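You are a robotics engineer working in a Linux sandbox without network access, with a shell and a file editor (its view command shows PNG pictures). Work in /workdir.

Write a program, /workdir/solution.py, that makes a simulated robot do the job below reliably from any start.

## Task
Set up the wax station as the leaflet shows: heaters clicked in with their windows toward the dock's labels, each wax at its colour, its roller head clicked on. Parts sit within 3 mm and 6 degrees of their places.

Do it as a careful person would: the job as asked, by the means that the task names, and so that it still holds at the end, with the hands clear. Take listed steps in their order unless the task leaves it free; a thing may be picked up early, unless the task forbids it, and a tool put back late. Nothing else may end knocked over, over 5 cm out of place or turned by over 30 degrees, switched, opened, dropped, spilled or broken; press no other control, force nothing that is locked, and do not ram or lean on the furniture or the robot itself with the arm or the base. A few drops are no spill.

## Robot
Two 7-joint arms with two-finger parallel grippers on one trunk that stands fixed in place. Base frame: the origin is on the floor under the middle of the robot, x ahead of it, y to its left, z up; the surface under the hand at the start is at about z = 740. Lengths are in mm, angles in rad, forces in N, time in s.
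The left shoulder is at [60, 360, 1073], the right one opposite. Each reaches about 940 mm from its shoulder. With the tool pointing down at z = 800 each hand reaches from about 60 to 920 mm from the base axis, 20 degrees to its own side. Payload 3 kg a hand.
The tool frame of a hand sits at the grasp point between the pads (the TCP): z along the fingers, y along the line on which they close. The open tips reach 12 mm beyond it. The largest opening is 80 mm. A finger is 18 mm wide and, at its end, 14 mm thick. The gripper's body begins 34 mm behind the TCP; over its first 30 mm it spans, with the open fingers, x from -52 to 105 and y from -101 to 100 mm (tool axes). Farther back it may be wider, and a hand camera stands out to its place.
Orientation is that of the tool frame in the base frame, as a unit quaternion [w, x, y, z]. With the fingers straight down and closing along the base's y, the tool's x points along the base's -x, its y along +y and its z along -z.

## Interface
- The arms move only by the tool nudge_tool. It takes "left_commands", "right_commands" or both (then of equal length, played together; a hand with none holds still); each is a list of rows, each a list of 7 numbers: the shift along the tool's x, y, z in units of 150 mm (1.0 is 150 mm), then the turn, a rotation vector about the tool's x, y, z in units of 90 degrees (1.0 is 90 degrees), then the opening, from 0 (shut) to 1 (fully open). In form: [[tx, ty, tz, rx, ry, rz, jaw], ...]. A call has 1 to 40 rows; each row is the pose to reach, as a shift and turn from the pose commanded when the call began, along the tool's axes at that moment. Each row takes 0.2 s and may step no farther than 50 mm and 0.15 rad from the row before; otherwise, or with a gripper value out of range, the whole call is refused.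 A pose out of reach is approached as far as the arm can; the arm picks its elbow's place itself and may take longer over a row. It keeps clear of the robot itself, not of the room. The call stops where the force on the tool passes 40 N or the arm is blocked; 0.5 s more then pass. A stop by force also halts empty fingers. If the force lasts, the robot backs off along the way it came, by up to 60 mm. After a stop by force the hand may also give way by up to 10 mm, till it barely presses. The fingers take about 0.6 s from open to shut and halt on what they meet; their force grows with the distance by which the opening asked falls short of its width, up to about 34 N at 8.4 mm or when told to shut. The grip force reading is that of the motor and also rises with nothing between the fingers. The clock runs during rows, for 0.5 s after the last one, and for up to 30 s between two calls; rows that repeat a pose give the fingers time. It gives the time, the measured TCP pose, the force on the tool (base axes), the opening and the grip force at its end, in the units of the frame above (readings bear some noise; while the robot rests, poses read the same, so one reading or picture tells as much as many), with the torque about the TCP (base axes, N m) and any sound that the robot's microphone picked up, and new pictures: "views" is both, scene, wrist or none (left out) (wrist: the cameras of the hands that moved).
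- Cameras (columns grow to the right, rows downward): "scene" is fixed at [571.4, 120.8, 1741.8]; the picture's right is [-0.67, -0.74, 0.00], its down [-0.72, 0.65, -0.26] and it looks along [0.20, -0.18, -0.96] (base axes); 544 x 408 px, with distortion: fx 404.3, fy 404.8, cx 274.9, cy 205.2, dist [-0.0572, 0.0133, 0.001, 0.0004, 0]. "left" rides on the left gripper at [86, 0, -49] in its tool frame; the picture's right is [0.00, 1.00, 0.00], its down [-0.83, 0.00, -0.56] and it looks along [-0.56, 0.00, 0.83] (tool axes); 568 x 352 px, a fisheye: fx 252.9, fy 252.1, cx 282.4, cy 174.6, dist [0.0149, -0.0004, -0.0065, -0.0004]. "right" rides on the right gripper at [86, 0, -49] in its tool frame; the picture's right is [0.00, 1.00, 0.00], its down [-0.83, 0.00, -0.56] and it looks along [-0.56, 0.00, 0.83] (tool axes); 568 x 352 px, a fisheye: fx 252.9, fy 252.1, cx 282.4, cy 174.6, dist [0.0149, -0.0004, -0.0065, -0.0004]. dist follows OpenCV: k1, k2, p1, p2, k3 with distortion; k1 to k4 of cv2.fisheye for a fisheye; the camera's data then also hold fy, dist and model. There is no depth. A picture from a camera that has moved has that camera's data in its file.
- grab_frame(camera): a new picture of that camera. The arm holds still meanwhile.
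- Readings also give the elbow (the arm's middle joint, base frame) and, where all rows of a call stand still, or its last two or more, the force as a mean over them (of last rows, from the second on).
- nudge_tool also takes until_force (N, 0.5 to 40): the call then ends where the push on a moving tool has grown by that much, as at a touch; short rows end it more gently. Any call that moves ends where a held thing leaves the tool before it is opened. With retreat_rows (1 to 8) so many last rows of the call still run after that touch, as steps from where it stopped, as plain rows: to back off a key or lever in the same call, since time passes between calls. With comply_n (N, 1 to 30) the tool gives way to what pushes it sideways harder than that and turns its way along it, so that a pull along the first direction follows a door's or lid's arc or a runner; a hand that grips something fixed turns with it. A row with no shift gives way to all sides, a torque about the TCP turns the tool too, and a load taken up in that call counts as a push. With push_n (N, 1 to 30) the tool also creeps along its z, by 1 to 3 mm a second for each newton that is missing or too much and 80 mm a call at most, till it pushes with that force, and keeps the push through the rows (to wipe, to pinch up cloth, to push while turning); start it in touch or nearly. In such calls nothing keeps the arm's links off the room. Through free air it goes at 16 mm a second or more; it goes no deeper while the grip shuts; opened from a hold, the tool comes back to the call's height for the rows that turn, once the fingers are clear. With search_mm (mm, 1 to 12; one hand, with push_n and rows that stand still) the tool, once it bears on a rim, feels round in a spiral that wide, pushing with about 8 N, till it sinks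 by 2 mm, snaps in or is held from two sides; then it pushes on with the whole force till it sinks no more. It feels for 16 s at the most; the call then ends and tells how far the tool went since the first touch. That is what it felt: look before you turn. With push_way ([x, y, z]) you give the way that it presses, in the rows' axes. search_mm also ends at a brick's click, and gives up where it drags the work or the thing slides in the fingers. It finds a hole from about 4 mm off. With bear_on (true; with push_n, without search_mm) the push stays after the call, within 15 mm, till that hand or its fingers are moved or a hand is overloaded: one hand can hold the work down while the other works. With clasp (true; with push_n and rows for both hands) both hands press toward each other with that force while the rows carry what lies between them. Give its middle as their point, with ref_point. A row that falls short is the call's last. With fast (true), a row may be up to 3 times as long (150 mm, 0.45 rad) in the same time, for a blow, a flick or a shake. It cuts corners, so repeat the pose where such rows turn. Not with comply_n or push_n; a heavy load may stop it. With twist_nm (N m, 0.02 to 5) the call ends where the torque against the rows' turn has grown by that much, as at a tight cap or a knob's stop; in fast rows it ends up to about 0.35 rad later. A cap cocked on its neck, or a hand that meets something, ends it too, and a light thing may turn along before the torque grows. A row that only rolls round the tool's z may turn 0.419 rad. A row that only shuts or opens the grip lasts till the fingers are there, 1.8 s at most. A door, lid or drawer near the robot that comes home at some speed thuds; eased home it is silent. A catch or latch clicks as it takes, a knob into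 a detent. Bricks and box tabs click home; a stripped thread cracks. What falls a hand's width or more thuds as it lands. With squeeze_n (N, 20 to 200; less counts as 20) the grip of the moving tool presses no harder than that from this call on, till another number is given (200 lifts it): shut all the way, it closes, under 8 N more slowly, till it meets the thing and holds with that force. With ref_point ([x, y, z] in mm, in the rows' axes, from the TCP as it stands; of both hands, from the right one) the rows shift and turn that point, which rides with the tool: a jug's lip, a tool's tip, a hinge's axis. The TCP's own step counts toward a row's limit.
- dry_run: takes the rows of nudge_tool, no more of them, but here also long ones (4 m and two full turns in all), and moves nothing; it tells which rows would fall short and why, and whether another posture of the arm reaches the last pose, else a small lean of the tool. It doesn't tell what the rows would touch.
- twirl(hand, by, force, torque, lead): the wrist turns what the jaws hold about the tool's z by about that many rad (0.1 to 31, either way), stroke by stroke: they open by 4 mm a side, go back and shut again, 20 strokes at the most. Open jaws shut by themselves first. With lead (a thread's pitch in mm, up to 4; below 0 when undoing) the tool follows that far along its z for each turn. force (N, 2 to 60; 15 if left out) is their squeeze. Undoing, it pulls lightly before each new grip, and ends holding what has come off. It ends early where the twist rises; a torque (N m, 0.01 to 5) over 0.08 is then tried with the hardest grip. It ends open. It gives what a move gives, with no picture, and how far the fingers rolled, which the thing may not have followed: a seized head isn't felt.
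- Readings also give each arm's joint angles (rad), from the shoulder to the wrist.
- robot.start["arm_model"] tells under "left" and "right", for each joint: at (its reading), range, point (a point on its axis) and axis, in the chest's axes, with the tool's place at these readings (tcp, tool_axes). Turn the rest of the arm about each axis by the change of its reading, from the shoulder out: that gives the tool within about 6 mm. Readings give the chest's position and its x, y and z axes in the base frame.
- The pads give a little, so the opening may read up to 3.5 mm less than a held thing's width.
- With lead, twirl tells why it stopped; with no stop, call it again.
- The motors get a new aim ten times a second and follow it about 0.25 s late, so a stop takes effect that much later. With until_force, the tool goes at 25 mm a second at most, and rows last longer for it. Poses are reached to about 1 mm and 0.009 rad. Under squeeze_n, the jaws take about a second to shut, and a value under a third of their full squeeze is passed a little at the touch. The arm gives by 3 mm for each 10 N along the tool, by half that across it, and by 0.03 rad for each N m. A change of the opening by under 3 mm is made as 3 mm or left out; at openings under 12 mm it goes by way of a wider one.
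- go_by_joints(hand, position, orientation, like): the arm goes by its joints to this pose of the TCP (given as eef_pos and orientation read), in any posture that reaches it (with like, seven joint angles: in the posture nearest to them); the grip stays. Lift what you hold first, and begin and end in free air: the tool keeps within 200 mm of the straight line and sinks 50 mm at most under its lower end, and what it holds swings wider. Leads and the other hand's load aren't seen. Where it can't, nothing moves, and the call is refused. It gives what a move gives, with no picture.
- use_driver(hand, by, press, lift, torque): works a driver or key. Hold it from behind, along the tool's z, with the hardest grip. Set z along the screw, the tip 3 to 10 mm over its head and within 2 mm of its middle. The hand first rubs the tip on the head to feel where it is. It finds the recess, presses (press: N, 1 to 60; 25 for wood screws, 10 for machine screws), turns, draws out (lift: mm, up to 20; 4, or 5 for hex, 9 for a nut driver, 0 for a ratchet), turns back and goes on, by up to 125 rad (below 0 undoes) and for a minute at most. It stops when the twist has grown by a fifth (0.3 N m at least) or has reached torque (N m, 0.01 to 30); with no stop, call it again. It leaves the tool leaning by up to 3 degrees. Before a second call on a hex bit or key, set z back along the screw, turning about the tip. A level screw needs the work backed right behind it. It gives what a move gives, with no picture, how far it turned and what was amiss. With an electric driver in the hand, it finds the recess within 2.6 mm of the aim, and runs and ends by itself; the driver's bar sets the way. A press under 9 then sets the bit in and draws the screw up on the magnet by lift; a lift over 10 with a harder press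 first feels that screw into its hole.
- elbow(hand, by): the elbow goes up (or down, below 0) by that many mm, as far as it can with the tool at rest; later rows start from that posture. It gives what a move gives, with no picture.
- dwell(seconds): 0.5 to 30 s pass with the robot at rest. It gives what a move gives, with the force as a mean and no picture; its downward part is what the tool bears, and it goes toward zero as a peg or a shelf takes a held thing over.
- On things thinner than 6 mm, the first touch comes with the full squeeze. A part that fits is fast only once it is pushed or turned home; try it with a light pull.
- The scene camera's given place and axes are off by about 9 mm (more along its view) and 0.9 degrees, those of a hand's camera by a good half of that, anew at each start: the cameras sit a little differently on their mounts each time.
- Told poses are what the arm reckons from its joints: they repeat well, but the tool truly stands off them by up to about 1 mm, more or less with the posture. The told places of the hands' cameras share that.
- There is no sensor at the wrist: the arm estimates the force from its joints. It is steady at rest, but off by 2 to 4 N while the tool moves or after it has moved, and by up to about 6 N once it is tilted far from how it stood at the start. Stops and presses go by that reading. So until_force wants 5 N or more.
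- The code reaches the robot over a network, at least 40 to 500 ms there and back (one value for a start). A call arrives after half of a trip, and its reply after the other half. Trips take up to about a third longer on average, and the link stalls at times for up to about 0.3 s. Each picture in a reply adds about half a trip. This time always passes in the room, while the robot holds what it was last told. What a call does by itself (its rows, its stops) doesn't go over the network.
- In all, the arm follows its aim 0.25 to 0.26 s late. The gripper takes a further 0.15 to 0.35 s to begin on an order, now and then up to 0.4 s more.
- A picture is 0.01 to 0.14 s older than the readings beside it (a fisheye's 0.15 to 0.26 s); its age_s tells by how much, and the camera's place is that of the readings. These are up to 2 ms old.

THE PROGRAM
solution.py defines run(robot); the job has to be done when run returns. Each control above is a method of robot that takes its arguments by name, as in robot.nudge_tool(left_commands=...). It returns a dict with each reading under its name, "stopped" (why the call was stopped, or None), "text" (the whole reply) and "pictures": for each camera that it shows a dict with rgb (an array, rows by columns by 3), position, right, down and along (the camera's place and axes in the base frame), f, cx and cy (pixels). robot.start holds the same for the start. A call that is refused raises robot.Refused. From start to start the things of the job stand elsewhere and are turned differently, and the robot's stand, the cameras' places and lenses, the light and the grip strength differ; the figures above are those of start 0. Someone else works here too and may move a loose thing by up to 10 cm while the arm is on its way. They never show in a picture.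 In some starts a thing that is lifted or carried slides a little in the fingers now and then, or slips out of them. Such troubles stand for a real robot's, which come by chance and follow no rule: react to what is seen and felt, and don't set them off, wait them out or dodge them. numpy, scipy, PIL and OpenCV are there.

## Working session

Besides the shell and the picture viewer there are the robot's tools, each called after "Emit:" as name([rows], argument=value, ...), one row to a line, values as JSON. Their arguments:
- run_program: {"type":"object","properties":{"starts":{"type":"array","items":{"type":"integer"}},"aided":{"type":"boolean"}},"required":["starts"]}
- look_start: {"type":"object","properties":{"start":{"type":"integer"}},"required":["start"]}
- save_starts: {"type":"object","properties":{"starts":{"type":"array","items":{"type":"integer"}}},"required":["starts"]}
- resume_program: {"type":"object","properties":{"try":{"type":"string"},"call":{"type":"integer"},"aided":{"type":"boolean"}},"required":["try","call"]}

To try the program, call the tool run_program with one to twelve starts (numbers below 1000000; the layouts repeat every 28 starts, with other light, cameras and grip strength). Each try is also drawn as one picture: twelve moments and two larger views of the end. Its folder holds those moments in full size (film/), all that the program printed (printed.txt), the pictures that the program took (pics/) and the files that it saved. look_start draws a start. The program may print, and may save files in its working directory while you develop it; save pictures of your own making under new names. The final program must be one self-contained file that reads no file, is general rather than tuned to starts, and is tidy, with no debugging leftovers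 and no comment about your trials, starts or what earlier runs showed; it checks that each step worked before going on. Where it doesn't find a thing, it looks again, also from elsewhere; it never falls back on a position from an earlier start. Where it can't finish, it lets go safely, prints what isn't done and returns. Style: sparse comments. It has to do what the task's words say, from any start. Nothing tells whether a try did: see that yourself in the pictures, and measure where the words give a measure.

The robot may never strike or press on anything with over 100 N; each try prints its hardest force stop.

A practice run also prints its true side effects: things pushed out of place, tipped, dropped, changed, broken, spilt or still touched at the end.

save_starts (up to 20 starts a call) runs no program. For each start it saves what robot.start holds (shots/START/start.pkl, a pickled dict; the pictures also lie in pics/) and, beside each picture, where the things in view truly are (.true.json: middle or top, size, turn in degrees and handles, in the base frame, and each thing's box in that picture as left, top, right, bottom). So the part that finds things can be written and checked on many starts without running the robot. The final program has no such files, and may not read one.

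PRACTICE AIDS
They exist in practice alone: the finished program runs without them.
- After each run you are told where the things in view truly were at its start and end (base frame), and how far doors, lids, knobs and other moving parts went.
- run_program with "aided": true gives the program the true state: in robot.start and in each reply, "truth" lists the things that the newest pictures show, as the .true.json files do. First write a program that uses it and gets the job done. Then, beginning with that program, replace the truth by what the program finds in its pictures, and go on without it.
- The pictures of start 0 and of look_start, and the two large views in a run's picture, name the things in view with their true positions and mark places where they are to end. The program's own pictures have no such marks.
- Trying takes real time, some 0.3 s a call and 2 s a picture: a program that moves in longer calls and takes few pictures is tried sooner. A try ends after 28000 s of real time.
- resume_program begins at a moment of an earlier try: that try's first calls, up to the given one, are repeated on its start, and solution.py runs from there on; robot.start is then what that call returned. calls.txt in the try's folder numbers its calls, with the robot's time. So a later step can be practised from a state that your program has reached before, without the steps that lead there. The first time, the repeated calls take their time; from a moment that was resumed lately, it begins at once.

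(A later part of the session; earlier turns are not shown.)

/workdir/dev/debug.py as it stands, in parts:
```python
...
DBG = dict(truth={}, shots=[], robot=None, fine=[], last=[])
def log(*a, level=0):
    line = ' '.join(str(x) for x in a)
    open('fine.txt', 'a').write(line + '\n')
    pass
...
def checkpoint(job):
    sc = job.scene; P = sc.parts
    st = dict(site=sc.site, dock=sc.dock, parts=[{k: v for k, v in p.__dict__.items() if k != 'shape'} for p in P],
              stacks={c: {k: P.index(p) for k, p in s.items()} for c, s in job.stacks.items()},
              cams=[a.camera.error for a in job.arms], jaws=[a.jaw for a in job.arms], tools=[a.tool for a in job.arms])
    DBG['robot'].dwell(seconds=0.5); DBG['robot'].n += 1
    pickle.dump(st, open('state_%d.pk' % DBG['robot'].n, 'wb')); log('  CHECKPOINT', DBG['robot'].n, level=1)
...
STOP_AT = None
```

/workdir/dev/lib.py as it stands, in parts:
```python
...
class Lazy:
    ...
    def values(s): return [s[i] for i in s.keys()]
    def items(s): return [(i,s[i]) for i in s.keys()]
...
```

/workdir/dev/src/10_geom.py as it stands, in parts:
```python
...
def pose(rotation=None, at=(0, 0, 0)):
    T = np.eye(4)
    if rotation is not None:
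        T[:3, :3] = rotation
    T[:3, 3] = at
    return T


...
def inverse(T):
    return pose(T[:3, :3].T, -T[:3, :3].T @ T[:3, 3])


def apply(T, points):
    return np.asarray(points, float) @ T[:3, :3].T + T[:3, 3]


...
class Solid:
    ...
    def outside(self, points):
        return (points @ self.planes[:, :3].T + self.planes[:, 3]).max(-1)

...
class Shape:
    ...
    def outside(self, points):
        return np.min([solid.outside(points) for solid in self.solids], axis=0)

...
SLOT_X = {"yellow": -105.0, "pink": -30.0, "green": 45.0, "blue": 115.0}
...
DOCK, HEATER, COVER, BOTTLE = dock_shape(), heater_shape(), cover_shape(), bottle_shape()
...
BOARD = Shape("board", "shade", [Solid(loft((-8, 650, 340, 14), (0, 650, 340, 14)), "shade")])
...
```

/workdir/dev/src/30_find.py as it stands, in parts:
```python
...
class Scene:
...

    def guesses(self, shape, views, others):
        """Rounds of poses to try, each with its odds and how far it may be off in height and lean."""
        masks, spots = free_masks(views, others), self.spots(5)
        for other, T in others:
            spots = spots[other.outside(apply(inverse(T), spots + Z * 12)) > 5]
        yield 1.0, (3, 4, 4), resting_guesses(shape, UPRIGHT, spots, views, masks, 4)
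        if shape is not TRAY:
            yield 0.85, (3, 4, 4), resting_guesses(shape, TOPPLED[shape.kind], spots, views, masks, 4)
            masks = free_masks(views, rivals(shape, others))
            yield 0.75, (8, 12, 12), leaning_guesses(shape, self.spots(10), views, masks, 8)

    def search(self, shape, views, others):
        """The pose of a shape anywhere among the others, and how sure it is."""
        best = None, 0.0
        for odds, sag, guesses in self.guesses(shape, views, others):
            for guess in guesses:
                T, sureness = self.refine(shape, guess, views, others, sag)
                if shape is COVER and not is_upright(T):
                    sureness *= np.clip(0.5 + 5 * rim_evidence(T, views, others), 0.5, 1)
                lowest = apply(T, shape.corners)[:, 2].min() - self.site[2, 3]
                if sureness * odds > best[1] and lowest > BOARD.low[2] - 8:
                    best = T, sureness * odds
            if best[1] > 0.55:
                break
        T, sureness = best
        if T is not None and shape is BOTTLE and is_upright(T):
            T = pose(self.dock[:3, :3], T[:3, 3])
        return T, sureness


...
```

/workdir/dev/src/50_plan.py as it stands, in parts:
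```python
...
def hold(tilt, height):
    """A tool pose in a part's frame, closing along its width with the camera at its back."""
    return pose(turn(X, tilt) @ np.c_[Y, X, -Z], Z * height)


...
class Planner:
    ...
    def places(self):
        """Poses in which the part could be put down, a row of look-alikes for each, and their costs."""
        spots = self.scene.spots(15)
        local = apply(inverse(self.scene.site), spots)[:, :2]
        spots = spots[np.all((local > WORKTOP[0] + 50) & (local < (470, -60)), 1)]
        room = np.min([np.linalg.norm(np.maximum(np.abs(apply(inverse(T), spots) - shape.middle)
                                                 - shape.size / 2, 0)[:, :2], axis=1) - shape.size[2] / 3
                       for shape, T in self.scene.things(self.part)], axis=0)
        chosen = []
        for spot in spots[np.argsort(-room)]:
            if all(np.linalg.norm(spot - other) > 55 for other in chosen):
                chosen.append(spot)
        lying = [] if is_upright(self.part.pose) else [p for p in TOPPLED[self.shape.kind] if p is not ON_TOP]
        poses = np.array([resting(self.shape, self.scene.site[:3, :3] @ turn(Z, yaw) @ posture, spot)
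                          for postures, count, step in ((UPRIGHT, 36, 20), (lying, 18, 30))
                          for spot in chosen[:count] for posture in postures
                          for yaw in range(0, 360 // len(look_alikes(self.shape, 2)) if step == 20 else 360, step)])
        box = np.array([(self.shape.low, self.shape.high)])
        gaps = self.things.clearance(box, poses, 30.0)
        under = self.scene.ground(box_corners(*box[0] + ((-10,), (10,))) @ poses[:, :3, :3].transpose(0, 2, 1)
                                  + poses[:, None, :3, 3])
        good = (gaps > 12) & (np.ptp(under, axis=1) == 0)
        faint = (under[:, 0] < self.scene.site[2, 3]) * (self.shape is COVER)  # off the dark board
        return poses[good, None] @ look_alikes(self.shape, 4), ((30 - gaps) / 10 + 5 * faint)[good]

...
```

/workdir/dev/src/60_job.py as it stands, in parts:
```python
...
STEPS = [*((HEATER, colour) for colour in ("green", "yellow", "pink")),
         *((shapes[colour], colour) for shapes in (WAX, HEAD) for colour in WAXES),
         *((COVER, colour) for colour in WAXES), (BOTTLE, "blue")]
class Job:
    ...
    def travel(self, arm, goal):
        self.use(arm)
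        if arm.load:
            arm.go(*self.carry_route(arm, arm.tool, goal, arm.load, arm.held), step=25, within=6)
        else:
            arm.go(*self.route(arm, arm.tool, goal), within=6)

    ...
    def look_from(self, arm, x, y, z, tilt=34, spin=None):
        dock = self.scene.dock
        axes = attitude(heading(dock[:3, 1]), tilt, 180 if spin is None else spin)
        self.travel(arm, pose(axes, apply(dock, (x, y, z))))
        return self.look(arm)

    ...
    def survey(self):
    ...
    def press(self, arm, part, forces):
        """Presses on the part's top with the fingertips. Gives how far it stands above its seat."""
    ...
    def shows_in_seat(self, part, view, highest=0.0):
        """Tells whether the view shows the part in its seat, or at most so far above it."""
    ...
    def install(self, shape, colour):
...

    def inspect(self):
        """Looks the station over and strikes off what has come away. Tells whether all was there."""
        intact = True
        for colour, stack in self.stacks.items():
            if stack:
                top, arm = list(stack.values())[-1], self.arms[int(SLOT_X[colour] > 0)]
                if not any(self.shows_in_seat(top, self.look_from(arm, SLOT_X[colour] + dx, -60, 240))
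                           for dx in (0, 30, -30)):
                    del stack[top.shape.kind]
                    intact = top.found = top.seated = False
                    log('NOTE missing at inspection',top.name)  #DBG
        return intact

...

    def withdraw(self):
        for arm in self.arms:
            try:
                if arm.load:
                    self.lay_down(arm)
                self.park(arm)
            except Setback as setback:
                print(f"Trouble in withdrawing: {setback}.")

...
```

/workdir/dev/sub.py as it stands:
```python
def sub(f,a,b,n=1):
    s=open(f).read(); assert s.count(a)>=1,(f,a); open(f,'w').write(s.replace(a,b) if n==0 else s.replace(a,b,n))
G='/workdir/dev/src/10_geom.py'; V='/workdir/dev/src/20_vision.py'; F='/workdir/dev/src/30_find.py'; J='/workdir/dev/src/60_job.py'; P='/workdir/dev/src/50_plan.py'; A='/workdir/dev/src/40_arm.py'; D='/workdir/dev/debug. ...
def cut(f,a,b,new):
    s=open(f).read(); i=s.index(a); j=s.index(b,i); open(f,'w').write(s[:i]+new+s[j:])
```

Emit:
run_program(starts=[0,4,7,15,21,26], aided=true)

```text
start 0: the program ran to its end; ended at 1912 s after 1131 calls; force stops 0; side effects: none; picture: runs/025_start0/film.png
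truly, at the start (base frame, mm): wax heater dock middle [853.0, -26.0, 766.0], turned -90.0 degrees; honey wax cartridge middle [785.0, -313.0, 806.0], turned -58.0 degrees; clear roller cover middle [733.0, 84.0, 772.0], turned -86.0 degrees; rose wax cartridge middle [854.0, -288.0, 806.0], turned -86.0 degrees; clear roller cover middle [733.0, -16.0, 772.0], turned -93.0 degrees; aloe wax cartridge middle [698.0, -422.0, 752.0], turned -173.0 degrees; clear roller cover middle [716.0, -98.0, 772.0], turned -154.0 degrees; after wax oil bottle middle [668.0, -186.0, 804.0], turned -90.0 degrees; roll-on heater middle [673.0, 229.0, 798.0], turned -82.0 degrees; yellow roller head middle [653.0, 14.0, 762.0], turned -85.0 degrees; roll-on heater middle [763.0, 217.0, 798.0], turned -95.0 degrees; pink roller head middle [653.0, -76.0, 762.0], turned -98.0 degrees; roll-on heater middle [853.0, 229.0, 798.0], turned -87.0 degrees; green roller head middle [653.0, 104.0, 762.0], turned -90.0 degrees; scrap tray middle [885.0, -425.0, 752.0], turned -90.0 degrees; wax station board middle [768.0, -26.0, 744.0], turned -90.0 degrees
truly, at the end (base frame, mm): wax heater dock middle [853.0, -26.0, 766.0], turned -90.0 degrees; honey wax cartridge middle [858.0, 78.0, 832.0], turned -90.0 degrees; clear roller cover middle [858.0, 79.0, 890.0], turned 90.0 degrees; rose wax cartridge middle [859.0, 4.0, 832.0], turned -90.0 degrees; clear roller cover middle [859.0, 4.0, 890.0], turned 90.0 degrees; aloe wax cartridge middle [858.0, -71.0, 832.0], turned -90.0 degrees; clear roller cover middle [858.0, -71.0, 890.0], turned 90.0 degrees; after wax oil bottle middle [859.0, -142.0, 822.0], turned 144.0 degrees; roll-on heater middle [858.0, -71.0, 816.0], turned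 -90.0 degrees; yellow roller head middle [858.0, 78.0, 896.0], turned -90.0 degrees; roll-on heater middle [858.0, 79.0, 816.0], turned -90.0 degrees; pink roller head middle [859.0, 4.0, 896.0], turned -90.0 degrees; roll-on heater middle [858.0, 4.0, 816.0], turned -90.0 degrees; green roller head middle [859.0, -70.0, 896.0], turned -90.0 degrees; scrap tray middle [885.0, -425.0, 752.0], turned -90.0 degrees
Not done: the head at the green label isn't in place.
Not done: the cover at the green label isn't in place.

start 4: the program ran to its end; ended at 1088 s after 581 calls; force stops 0; side effects: none; picture: runs/025_start4/film.png
truly, at the start (base frame, mm): wax heater dock middle [855.0, 20.0, 766.0], turned -90.0 degrees; honey wax cartridge middle [722.0, -375.0, 752.0], turned 143.0 degrees; clear roller cover middle [735.0, 130.0, 772.0], turned -86.0 degrees; rose wax cartridge middle [855.0, -242.0, 806.0], turned -86.0 degrees; clear roller cover middle [720.0, 44.0, 772.0], turned 131.0 degrees; aloe wax cartridge middle [697.0, -273.0, 806.0], turned -150.0 degrees; clear roller cover middle [751.0, -42.0, 772.0], turned 83.0 degrees; after wax oil bottle middle [670.0, -140.0, 804.0], turned -90.0 degrees; roll-on heater middle [675.0, 275.0, 798.0], turned -82.0 degrees; yellow roller head middle [655.0, 60.0, 762.0], turned -85.0 degrees; roll-on heater middle [765.0, 263.0, 798.0], turned -95.0 degrees; pink roller head middle [655.0, -30.0, 762.0], turned -98.0 degrees; roll-on heater middle [855.0, 275.0, 798.0], turned -87.0 degrees; green roller head middle [655.0, 150.0, 762.0], turned -90.0 degrees; wax station board middle [770.0, 20.0, 744.0], turned -90.0 degrees
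truly, at the end (base frame, mm): wax heater dock middle [855.0, 20.0, 766.0], turned -90.0 degrees; honey wax cartridge middle [860.0, 125.0, 832.0], turned -90.0 degrees; clear roller cover middle [860.0, 126.0, 890.0], turned -91.0 degrees; rose wax cartridge middle [860.0, 50.0, 832.0], turned 90.0 degrees; clear roller cover middle [860.0, 50.0, 890.0], turned 89.0 degrees; aloe wax cartridge middle [860.0, -25.0, 832.0], turned -90.0 degrees; clear roller cover middle [859.0, -25.0, 890.0], turned 90.0 degrees; after wax oil bottle middle [860.0, -95.0, 822.0], turned -89.0 degrees; roll-on heater middle [860.0, -25.0, 816.0], turned -90.0 degrees; yellow roller head middle [860.0, 125.0, 896.0], turned 89.0 degrees; roll-on heater middle [860.0, 125.0, 816.0], turned -90.0 degrees; pink roller head middle [860.0, 50.0, 896.0], turned -90.0 degrees; roll-on heater middle [860.0, 50.0, 816.0], turned -90.0 degrees; green roller head middle [860.0, -25.0, 896.0], turned -90.0 degrees; scrap tray middle [885.0, -375.0, 752.0], turned -90.0 degrees

start 7: the program ran to its end; ended at 1168 s after 712 calls; force stops 0; side effects: none; picture: runs/025_start7/film.png
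truly, at the start (base frame, mm): wax heater dock middle [855.0, 20.0, 766.0], turned -90.0 degrees; honey wax cartridge middle [717.0, -233.0, 806.0], turned 57.0 degrees; clear roller cover middle [735.0, 130.0, 772.0], turned -86.0 degrees; rose wax cartridge middle [855.0, -242.0, 806.0], turned -86.0 degrees; clear roller cover middle [718.0, 7.0, 772.0], turned 13.0 degrees; aloe wax cartridge middle [660.0, -367.0, 752.0], turned -28.0 degrees; clear roller cover middle [740.0, -78.0, 772.0], turned 2.0 degrees; after wax oil bottle middle [670.0, -140.0, 804.0], turned -90.0 degrees; roll-on heater middle [675.0, 275.0, 798.0], turned -82.0 degrees; yellow roller head middle [655.0, 60.0, 762.0], turned -85.0 degrees; roll-on heater middle [765.0, 263.0, 798.0], turned -95.0 degrees; pink roller head middle [655.0, -30.0, 762.0], turned -98.0 degrees; roll-on heater middle [855.0, 275.0, 798.0], turned -87.0 degrees; green roller head middle [655.0, 150.0, 762.0], turned -90.0 degrees; wax station board middle [770.0, 20.0, 744.0], turned -90.0 degrees
truly, at the end (base frame, mm): wax heater dock middle [855.0, 20.0, 766.0], turned -90.0 degrees; honey wax cartridge middle [860.0, 125.0, 832.0], turned 90.0 degrees; clear roller cover middle [860.0, 126.0, 890.0], turned -90.0 degrees; rose wax cartridge middle [860.0, 50.0, 832.0], turned -90.0 degrees; clear roller cover middle [860.0, 50.0, 890.0], turned -90.0 degrees; aloe wax cartridge middle [860.0, -25.0, 832.0], turned 91.0 degrees; clear roller cover middle [860.0, -25.0, 890.0], turned 90.0 degrees; after wax oil bottle middle [860.0, -95.0, 822.0], turned -64.0 degrees; roll-on heater middle [860.0, -25.0, 816.0], turned -89.0 degrees; yellow roller head middle [860.0, 125.0, 896.0], turned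 -90.0 degrees; roll-on heater middle [860.0, 125.0, 816.0], turned -91.0 degrees; pink roller head middle [860.0, 50.0, 896.0], turned -90.0 degrees; roll-on heater middle [860.0, 50.0, 816.0], turned -90.0 degrees; green roller head middle [860.0, -25.0, 896.0], turned 91.0 degrees; scrap tray middle [885.0, -375.0, 752.0], turned -90.0 degrees

start 15: the program ran to its end; ended at 1078 s after 659 calls; force stops 0; side effects: none; picture: runs/025_start15/film.png
truly, at the start (base frame, mm): wax heater dock middle [847.0, 29.0, 766.0], turned -90.0 degrees; honey wax cartridge middle [705.0, -384.0, 752.0], turned -36.0 degrees; clear roller cover middle [727.0, 139.0, 772.0], turned -86.0 degrees; rose wax cartridge middle [848.0, -233.0, 806.0], turned -86.0 degrees; clear roller cover middle [739.0, 43.0, 772.0], turned 9.0 degrees; aloe wax cartridge middle [614.0, -365.0, 752.0], turned 163.0 degrees; clear roller cover middle [728.0, -22.0, 772.0], turned -141.0 degrees; after wax oil bottle middle [663.0, -131.0, 804.0], turned -90.0 degrees; roll-on heater middle [667.0, 284.0, 798.0], turned -82.0 degrees; yellow roller head middle [647.0, 69.0, 762.0], turned -85.0 degrees; roll-on heater middle [757.0, 272.0, 798.0], turned -95.0 degrees; pink roller head middle [647.0, -21.0, 762.0], turned -98.0 degrees; roll-on heater middle [847.0, 284.0, 798.0], turned -87.0 degrees; green roller head middle [647.0, 159.0, 762.0], turned -90.0 degrees; wax station board middle [762.0, 29.0, 744.0], turned -90.0 degrees
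truly, at the end (base frame, mm): wax heater dock middle [848.0, 29.0, 766.0], turned -90.0 degrees; honey wax cartridge middle [852.0, 133.0, 832.0], turned 90.0 degrees; clear roller cover middle [852.0, 133.0, 890.0], turned -90.0 degrees; rose wax cartridge middle [853.0, 59.0, 832.0], turned 90.0 degrees; clear roller cover middle [852.0, -17.0, 890.0], turned -89.0 degrees; aloe wax cartridge middle [852.0, -16.0, 832.0], turned -89.0 degrees; clear roller cover middle [853.0, 60.0, 890.0], turned -90.0 degrees; after wax oil bottle middle [852.0, -86.0, 822.0], turned -90.0 degrees; roll-on heater middle [853.0, -16.0, 816.0], turned -90.0 degrees; yellow roller head middle [852.0, 133.0, 896.0], turned -90.0 degrees; roll-on heater middle [853.0, 134.0, 816.0], turned -90.0 degrees; pink roller head middle [853.0, 59.0, 896.0], turned -91.0 degrees; roll-on heater middle [853.0, 59.0, 816.0], turned -90.0 degrees; green roller head middle [852.0, -16.0, 896.0], turned -89.0 degrees; scrap tray middle [885.0, -375.0, 752.0], turned -90.0 degrees

start 21: the program ran to its end; ended at 1264 s after 752 calls; force stops 0; side effects: none; picture: runs/025_start21/film.png
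truly, at the start (base frame, mm): wax heater dock middle [855.0, 20.0, 766.0], turned -90.0 degrees; honey wax cartridge middle [632.0, -379.0, 752.0], turned -50.0 degrees; clear roller cover middle [735.0, 130.0, 772.0], turned -86.0 degrees; rose wax cartridge middle [855.0, -242.0, 806.0], turned -86.0 degrees; clear roller cover middle [764.0, 33.0, 772.0], turned 105.0 degrees; aloe wax cartridge middle [675.0, -230.0, 806.0], turned -81.0 degrees; clear roller cover middle [735.0, -70.0, 772.0], turned -83.0 degrees; after wax oil bottle middle [670.0, -140.0, 804.0], turned -90.0 degrees; roll-on heater middle [675.0, 275.0, 798.0], turned -82.0 degrees; yellow roller head middle [655.0, 60.0, 762.0], turned -85.0 degrees; roll-on heater middle [765.0, 263.0, 798.0], turned -95.0 degrees; pink roller head middle [655.0, -30.0, 762.0], turned -98.0 degrees; roll-on heater middle [855.0, 275.0, 798.0], turned -87.0 degrees; green roller head middle [655.0, 150.0, 762.0], turned -90.0 degrees
truly, at the end (base frame, mm): wax heater dock middle [855.0, 20.0, 766.0], turned -90.0 degrees; honey wax cartridge middle [860.0, 125.0, 832.0], turned 90.0 degrees; clear roller cover middle [861.0, 125.0, 890.0], turned -90.0 degrees; rose wax cartridge middle [860.0, 50.0, 832.0], turned -90.0 degrees; clear roller cover middle [860.0, 51.0, 890.0], turned 89.0 degrees; aloe wax cartridge middle [860.0, -25.0, 832.0], turned -90.0 degrees; clear roller cover middle [860.0, -25.0, 890.0], turned -90.0 degrees; after wax oil bottle middle [860.0, -95.0, 822.0], turned -90.0 degrees; roll-on heater middle [860.0, -25.0, 816.0], turned -90.0 degrees; yellow roller head middle [860.0, 125.0, 896.0], turned -91.0 degrees; roll-on heater middle [860.0, 125.0, 816.0], turned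 -90.0 degrees; pink roller head middle [860.0, 50.0, 896.0], turned -90.0 degrees; roll-on heater middle [860.0, 50.0, 816.0], turned -90.0 degrees; green roller head middle [860.0, -25.0, 896.0], turned 89.0 degrees; scrap tray middle [885.0, -375.0, 752.0], turned -90.0 degrees

start 26: the program ran to its end; ended at 1531 s after 905 calls; force stops 0; side effects: none; picture: runs/025_start26/film.png
truly, at the start (base frame, mm): wax heater dock middle [853.0, 16.0, 766.0], turned -90.0 degrees; honey wax cartridge middle [763.0, -234.0, 806.0], turned -96.0 degrees; clear roller cover middle [733.0, 126.0, 772.0], turned -86.0 degrees; rose wax cartridge middle [853.0, -246.0, 806.0], turned -86.0 degrees; clear roller cover middle [733.0, 26.0, 772.0], turned -93.0 degrees; aloe wax cartridge middle [654.0, -296.0, 806.0], turned -141.0 degrees; clear roller cover middle [757.0, -75.0, 772.0], turned 7.0 degrees; after wax oil bottle middle [668.0, -144.0, 804.0], turned -90.0 degrees; roll-on heater middle [673.0, 271.0, 798.0], turned -82.0 degrees; yellow roller head middle [653.0, 56.0, 762.0], turned -85.0 degrees; roll-on heater middle [763.0, 259.0, 798.0], turned -95.0 degrees; pink roller head middle [653.0, -34.0, 762.0], turned -98.0 degrees; roll-on heater middle [853.0, 271.0, 798.0], turned -87.0 degrees; green roller head middle [653.0, 146.0, 762.0], turned -90.0 degrees; wax station board middle [768.0, 16.0, 744.0], turned -90.0 degrees
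truly, at the end (base frame, mm): wax heater dock middle [853.0, 18.0, 766.0], turned -90.0 degrees; honey wax cartridge middle [857.0, 123.0, 832.0], turned -91.0 degrees; clear roller cover middle [858.0, 47.0, 890.0], turned -91.0 degrees; rose wax cartridge middle [857.0, 47.0, 832.0], turned -90.0 degrees; clear roller cover middle [857.0, 124.0, 890.0], turned -91.0 degrees; aloe wax cartridge middle [857.0, -27.0, 832.0], turned -90.0 degrees; clear roller cover middle [773.0, -357.0, 764.0], turned -53.0 degrees; after wax oil bottle middle [857.0, -97.0, 822.0], turned -90.0 degrees; roll-on heater middle [858.0, -27.0, 816.0], turned -90.0 degrees; yellow roller head middle [857.0, 123.0, 896.0], turned -91.0 degrees; roll-on heater middle [858.0, 123.0, 816.0], turned -91.0 degrees; pink roller head middle [857.0, 47.0, 896.0], turned -90.0 degrees; roll-on heater middle [858.0, 48.0, 816.0], turned -90.0 degrees; green roller head middle [857.0, -27.0, 896.0], turned -90.0 degrees; scrap tray middle [885.0, -375.0, 752.0], turned -90.0 degrees
Not done: the cover at the green label isn't in place.
```

```bash
cd /workdir; grep -c DROPPED runs/025_*/fine.txt | tr '\n' ' '; echo; dev/ev 025_start26 120 | awk '/== cover/{on=1} on' | head -40; echo; dev/lg 025_start0 400 | grep -v '^    ' | awk '/== head green/{on=1} on' | grep -v "CHECK\|confirm\|doubt\|oriented" | sed 's/roller //; s/\.[0-9]\([] ]\)/\1/g; s/  */ /g' | cut -c1-130 | head -30
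```

```text
runs/025_start0/fine.txt:9 runs/025_start15/fine.txt:5 runs/025_start21/fine.txt:5 runs/025_start26/fine.txt:6 runs/025_start4/fine.txt:4 runs/025_start7/fine.txt:5 
===== cover pink
 DROPPED cover 4 16 [745 108 794]
!! the cover slipped out at [750 104 813]
search cover 0.58 at [741 112 772 ] yaw 78 tilt 0 | err [-0 -0 0 ] yaw -102 tilt 0
plan cover left c0 az -12 t 35^ L558 -> az -1 t 35^ L671 h47 SEAT
===== cover green
!! no way was found 
search cover 0.06 at [592 274 774] yaw 167 tilt 105 | err [97 -117 -2] yaw -110 tilt 0
!! no way was found 
search cover 0.05 at [604 224 812] yaw 147 tilt 117 | err [85 -67 -40] yaw -110 tilt 0
!! no way was found 
search cover 0.09 at [594 254 770 ] yaw -94 tilt 150 | err [96 -97 2 ] yaw -110 tilt 0
!! no way was found 

===== head green
plan green head right c0 az 0 t 40^ L602 -> az 1 t 40^ L658 h18 SEAT
 before grip green head 0.84 shown 1.00 moved [-0 0 0. ] at [652 103 762. ] yaw -90 tilt 0 | true-me [0 0 -0. ] yaw -90 tilt 0
 before grip green head 0.88 shown 1.00 moved [-0 0 0. ] at [652 104 762. ] yaw -91 tilt 0 | true-me [-0 -0 -0. ] yaw -91 tilt 0
 DROPPED green head 12 18 [789 -40 851]
SETBACK the green head slipped out at [793 -43 871]
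SETBACK the green head slipped out
search green head 0.48 at [791 -38 762. ] yaw 90 tilt 0 | true-me [-0 -2 -0. ] yaw -90 tilt 0
plan green head right c6 az 0 t 15v L674 -> az -40 t 15v L568 h20 to [638 -36 748] up skew 0
 before grip green head 0.80 shown 1.00 moved [-1. -2 0. ] at [790 -41 762. ] yaw 90 tilt 0 | true-me [0 0 -0. ] yaw -90 tilt 0
 before grip green head 0.52 shown 0.54 moved [0 1 0. ] at [790 -40. 762. ] yaw 90 tilt 0 | true-me [0 -1. -0. ] yaw -90 tilt 0
 in hand green head 0.77 0.79 change [0 -0 -0] [0. -0 -0. ] at [639 -37. 783] yaw 50 tilt 0 | true-me [-0 -0. -0] yaw -130 tilt 1
plan green head right c0 az -40 t 40^ L561 -> az 1 t 40^ L658 h18 SEAT
 before grip green head 0.88 shown 1.00 moved [0 0 0. ] at [638 -35 762. ] yaw -130 tilt 0 | true-me [0 -1 -0. ] yaw -130 tilt 0
 before grip green head 0.88 shown 1.00 moved [-0 -0 0. ] at [638 -36 762. ] yaw -130 tilt 0 | true-me [0 -0 -0. ] yaw -130 tilt 0
 in hand green head 0.70 0.73 change [0 0. -0] [-0. -0. -0] at [819 -71 911] yaw -90 tilt 0 | true-me [-0 0 -0] yaw -90 tilt 0
 seat seen 0.66 [-0 -0 0. ] [-0. -0. 0.]
 lowered: left 6 at [858 -70 902] yaw -90 tilt 0 | true-me [0 -0 -0] yaw -90 tilt 0
 released: left 0 True at [858 -71. 896] yaw -90 tilt 0 | true-me [0 0. -0] yaw -90 tilt 0
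 in seat green head 0 0.88 0.87 [0 -1 0]
===== cover yellow
plan cover left c2 az -5 t 40^ L602 -> az 1 t 40^ L653 h47 SEAT
 before grip cover 0.81 shown 1.00 moved [2 -4 0. ] at [736 -18 772] yaw -94 tilt 0 | true-me [-3 2 -0] yaw -93 tilt 0
 before grip cover 0.86 shown 1.00 moved [-3 1 0. ] at [733 -17 772] yaw -93 tilt 0 | true-me [-0 1 -0] yaw -93 tilt 0
 DROPPED cover 12 15 [801 66. 926]
SETBACK the cover slipped out at [805 69 938]
SETBACK the cover slipped out
search cover 0.60 at [766 63. 761] yaw 90 tilt 86 | true-me [-0 -0. 1] yaw -90 tilt 90
plan cover right c9 az -62 t 50^ L635 -> az 1 t 50^ L711 h47 SEAT
 before grip cover 0.83 shown 1.00 moved [1 -2 0. ] at [719. -99 772] yaw -154 tilt 0 | true-me [-3. 1 -0] yaw -154 tilt 0
```

```bash
cd /workdir; dev/lg 025_start0 400 | grep -v '^    ' | grep -B8 -m1 "missing at insp" | sed 's/roller //; s/\.[0-9]\([] ]\)/\1/g; s/  */ /g' | cut -c1-110; dev/ev 025_start0 110 | awk '/missing at insp/{on=1} on' | head -24; echo;  dev/lg 025_start26 400 | grep -v '^    ' | grep -n "^search cover\|confirm cover\|plan cover\|in hand cover\|DROPPED\|=====" | sed 's/\.[0-9]\([] ]\)/\1/g; s/  */ /g' | cut -c1-120 | head -48 | tail -42
```

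```text
 released: left -1 False at [859 -141 820] yaw -15 tilt 0 | true-me [-0 0 1] yaw 144 tilt 0
 in seat oil bottle 0 0.69 0.61 [0. -0 -4]
 unwound right [-0 0 -0. 2. 0. 1. -2] 
 in seat cover 0 0.73 0.50 [1 0. -0]
 in seat cover 0 0.63 0.50 [1. -0 -6]
 in seat cover 0 0.52 0.50 [-0 1 5]
 in seat cover 0 0.55 0.50 [0 0 -0]
 in seat cover 0 0.50 0.50 [1 -0 0. ]
NOTE missing at inspection cover
NOTE missing at inspection cover
===== cover green
!! no way was found 
search cover 0.21 at [864 36 808] yaw 59 tilt 0 | err [-5 -32 81] yaw 90 tilt 0
search cover 0.15 at [915 -50 772] yaw 85 tilt 0 | err [-57 -20 117] yaw 90 tilt 0
search cover 0.00 none
!! no way was found 
search cover 0.30 at [862 42 808] yaw 111 tilt 0 | err [-5 35 81] yaw 90 tilt 0
!! no way was found 
search cover 0.11 at [868 -115 812 ] yaw -159 tilt 90 | err [-10 44 78 ] yaw 90 tilt 0
search cover 0.11 at [896 -44 807] yaw 90 tilt 178 | err [-38 -27 82] yaw 90 tilt 0
!! no way was found 
===== bottle blue
NOTE missing at inspection green head

59: DROPPED heater 13 15 [817 70 895. ]
63: confirm cover 0.01 at [731 126 772. ] yaw 85 tilt 0 | true-me [1 -0 0. ] yaw -86 tilt 0
64: confirm cover 0.69 at [733 26 772. ] yaw 87 tilt 0 | true-me [-0 -0 0. ] yaw -93 tilt 0
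67:search cover 0.68 at [691 156 772. ] yaw 70 tilt 0 | true-me [-1 0 0. ] yaw -110 tilt 0
77: confirm cover 0.48 at [690 156 772. ] yaw 70 tilt 0 | true-me [-0 0 0. ] yaw -110 tilt 0
78: confirm cover 0.65 at [732 25 772. ] yaw 87 tilt 0 | true-me [0 0 0. ] yaw -93 tilt 0
98:===== wax yellow
103: DROPPED honey wax 8 21 [759 -88 832]
108: confirm cover 0.73 at [756 -74 772. ] yaw -173 tilt 0 | true-me [0 -0 0. ] yaw 7 tilt 0
126:===== wax pink
131: DROPPED rose wax 16 19 [799. 13 895]
135: confirm cover 0.62 at [757 -75 772. ] yaw -174 tilt 0 | true-me [-0 0 0. ] yaw 7 tilt 0
136: confirm cover 0.67 at [733 26 772. ] yaw 87 tilt 0 | true-me [-0 -0 0. ] yaw -93 tilt 0
139:plan cover right c4 az 6 t 5v L653 -> az 10 t 5v L598 h41 to [756 -383 740. ] up skew 0
142: DROPPED cover 11 15 [756 -320 819]
146:search cover 0.04 at [643 130 847] yaw 10 tilt 32 | true-me [46 26 -75] yaw -110 tilt 0
147:search cover 0.00 none
149:search cover 0.03 at [618 223 786] yaw 135 tilt 51 | true-me [71 -66 -14] yaw -110 tilt 0
198:===== wax green
211:===== head yellow
221:===== head pink
229: confirm cover 0.81 at [732 26 772. ] yaw 87 tilt 0 | true-me [0 -0 0. ] yaw -93 tilt 0
239:search cover 0.57 at [733 26. 772. ] yaw 86 tilt 0 | true-me [-0 0. 0. ] yaw -93 tilt 0
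256:===== head green
261: DROPPED green roller head 2 17 [652 145 830]
265: confirm cover 0.56 at [690. 156 772. ] yaw 70 tilt 0 | true-me [-0. 0 0. ] yaw -110 tilt 0
266: confirm cover 0.69 at [732 25 772. ] yaw 86 tilt 0 | true-me [0 0 0. ] yaw -93 tilt 0
277:===== cover yellow
279:plan cover left c0 az -4 t 35^ L588 -> az -0 t 35^ L646 h47 SEAT
282: in hand cover 0.87 0.90 change [0 0 1] [0. -0 -0] at [811 122 942] yaw -90 tilt 0 | true-me [-0 -0 -0] yaw -90 tilt
287:===== cover pink
289:plan cover left c2 az -20 t 35^ L497 -> az -1 t 35^ L671 h47 SEAT
292: DROPPED cover 4 16 [745 108 794]
296:search cover 0.58 at [741 112 772. ] yaw 78 tilt 0 | true-me [-0 -0 0. ] yaw -102 tilt 0
298:plan cover left c0 az -12 t 35^ L558 -> az -1 t 35^ L671 h47 SEAT
301: in hand cover 0.94 0.95 change [0 0 1] [-0. -0 0. ] at [812 48 942] yaw -91 tilt 0 | true-me [-0 -0 -0] yaw -91 til
306:===== cover green
310:search cover 0.06 at [592 274. 774] yaw 167 tilt 105 | true-me [97 -117. -2] yaw -110 tilt 0
311:search cover 0.00 none
312:search cover 0.00 none
315:search cover 0.00 none
316:search cover 0.00 none
```

```bash
cd /workdir; python3 - <<'E'
exec(open('dev/sub.py').read())
sub(P,'5 * faint','20 * faint')
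sub(F,'''                lowest = apply(T, shape.corners)[:, 2].min() - self.site[2, 3]
                if sureness * odds > best[1] and lowest > BOARD.low[2] - 8:
''','''                if sureness * odds > best[1] and self.has_room(shape, T, others):
''')
sub(F,'''    def guesses(self''','''    def has_room(self, shape, T, others):
        """Tells whether a pose is neither sunk into the table nor inside the dock or a heater."""
        middle = apply(T, shape.middle)
        return (apply(T, shape.corners)[:, 2].min() > self.site[2, 3] + BOARD.low[2] - 8
                and all(other.outside(apply(inverse(place), middle)) > -4
                        for other, place in others if other in (DOCK, HEATER)))

    def guesses(self''')
cut(J,'    def inspect(self):','    def withdraw(self):','''    def is_in_seat(self, part, colour):
        """Looks for a part in its seat, and feels for it where the pictures leave a doubt."""
        arm = self.arms[int(SLOT_X[colour] > 0)]
        if any(self.shows_in_seat(part, self.look_from(arm, SLOT_X[colour] + dx, -60, 240))
               for dx in (0, 30, -30)):
            return True
        self.travel(arm, pose(self.scene.dock[:3, :3], part.pose[:3, 3]) @ hold(40, part.shape.high[2] + 40))
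        return self.press(arm, part, [4]) > -2.5

    def inspect(self):
        """Goes over the station and strikes off what has come away."""
        for colour, stack in self.stacks.items():
            while stack and not self.is_in_seat(list(stack.values())[-1], colour):
                _, part = stack.popitem()
                part.found = part.seated = False
                log('NOTE missing at inspection',part.name)  #DBG

    def work(self):
        self.survey()
        for _ in range(3):
            for shape, colour in STEPS:
                log('=====',shape.kind,colour)  #DBG
                if shape.kind == STOP_AT: checkpoint(self); return  #DBG
                self.install(shape, colour)
            self.inspect()
            if all(shape.kind in self.stacks[colour] for shape, colour in STEPS):
                break

''')
E
grep -h "in seat" runs/023_*/fine.txt runs/025_*/fine.txt | awk '{k=$3; if($4=="wax"||$4=="roller"||$4=="bottle")k=$4; for(i=4;i<=NF;i++) if($i~/^[01]\.[0-9][0-9]$/){print k,$i; break}}' | sort | awk '{a[$1]=a[$1]" "$2; n[$1]++} END{for(k in a){split(a[k],v," "); print k,n[k],"min",v[1],v[2],v[3],v[4],"p10",v[int(n[k]/10)+1],"median",v[int(n[k]/2)]}}'; for r in 0 4 7 15 21 26; do dev/ev 025_start$r 100 | grep "^!!\|NOTE\|UNSEEN" | grep -v "slipped out" | sed 's/ \[.*//' | sort | uniq -c | tr '\n' ';'; echo; done
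```

```text
heater 42 min 0.75 0.82 0.82 0.83 p10 0.83 median 0.89
wax 166 min 0.04 0.04 0.05 0.05 p10 0.09 median 0.19
roller 46 min 0.43 0.61 0.61 0.61 p10 0.64 median 0.78
cover 94 min 0.39 0.45 0.50 0.50 p10 0.53 median 0.70
bottle 29 min 0.58 0.60 0.62 0.64 p10 0.62 median 0.70
      4 !! no way was found ;      5 !! things aren't where they were;      1 NOTE missing at inspection cover;      1 NOTE missing at inspection green head;
      1 !! things aren't where they were;
      1 !! things aren't where they were;
      1 !! things aren't where they were;
      1 !! no way was found ;      1 !! things aren't where they were;      1 NOTE shove green head right;
      1  in hand rose wax 0.21 0.21 0.18 UNSEEN;      4 !! no way was found ;      1 !! the heater wasn't gripped;      1 !! the pink head wasn't gripped;      2 !! the right hand met something on its way down;      1 !! the rose wax wasn't gripped;      1 !! things aren't where they were;
```

```bash
cd /workdir; cat dev/build.sh; wc -l dev/src/*
```

```text
#!/bin/bash
# build.sh [final | extra python lines / files / runs/X/state_N.pk ...]
cd /workdir
if [ "$1" = final ]; then cat dev/src/*.py | grep -v '#DBG' > solution.py; else cat dev/src/*.py dev/debug.py > solution.py
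for a in "$@"; do case "$a" in *.pk) n=${a##*_}; echo "RESUME=(${n%.pk},'$(base64 -w0 $a)')";; *.py) cat "$a";; *) echo "$a";; esac >> solution.py; done; fi
python3 -m py_compile solution.py && wc -l solution.py
  227 dev/src/10_geom.py
  304 dev/src/20_vision.py
  337 dev/src/30_find.py
  184 dev/src/40_arm.py
  319 dev/src/50_plan.py
  572 dev/src/60_job.py
 1943 total
```

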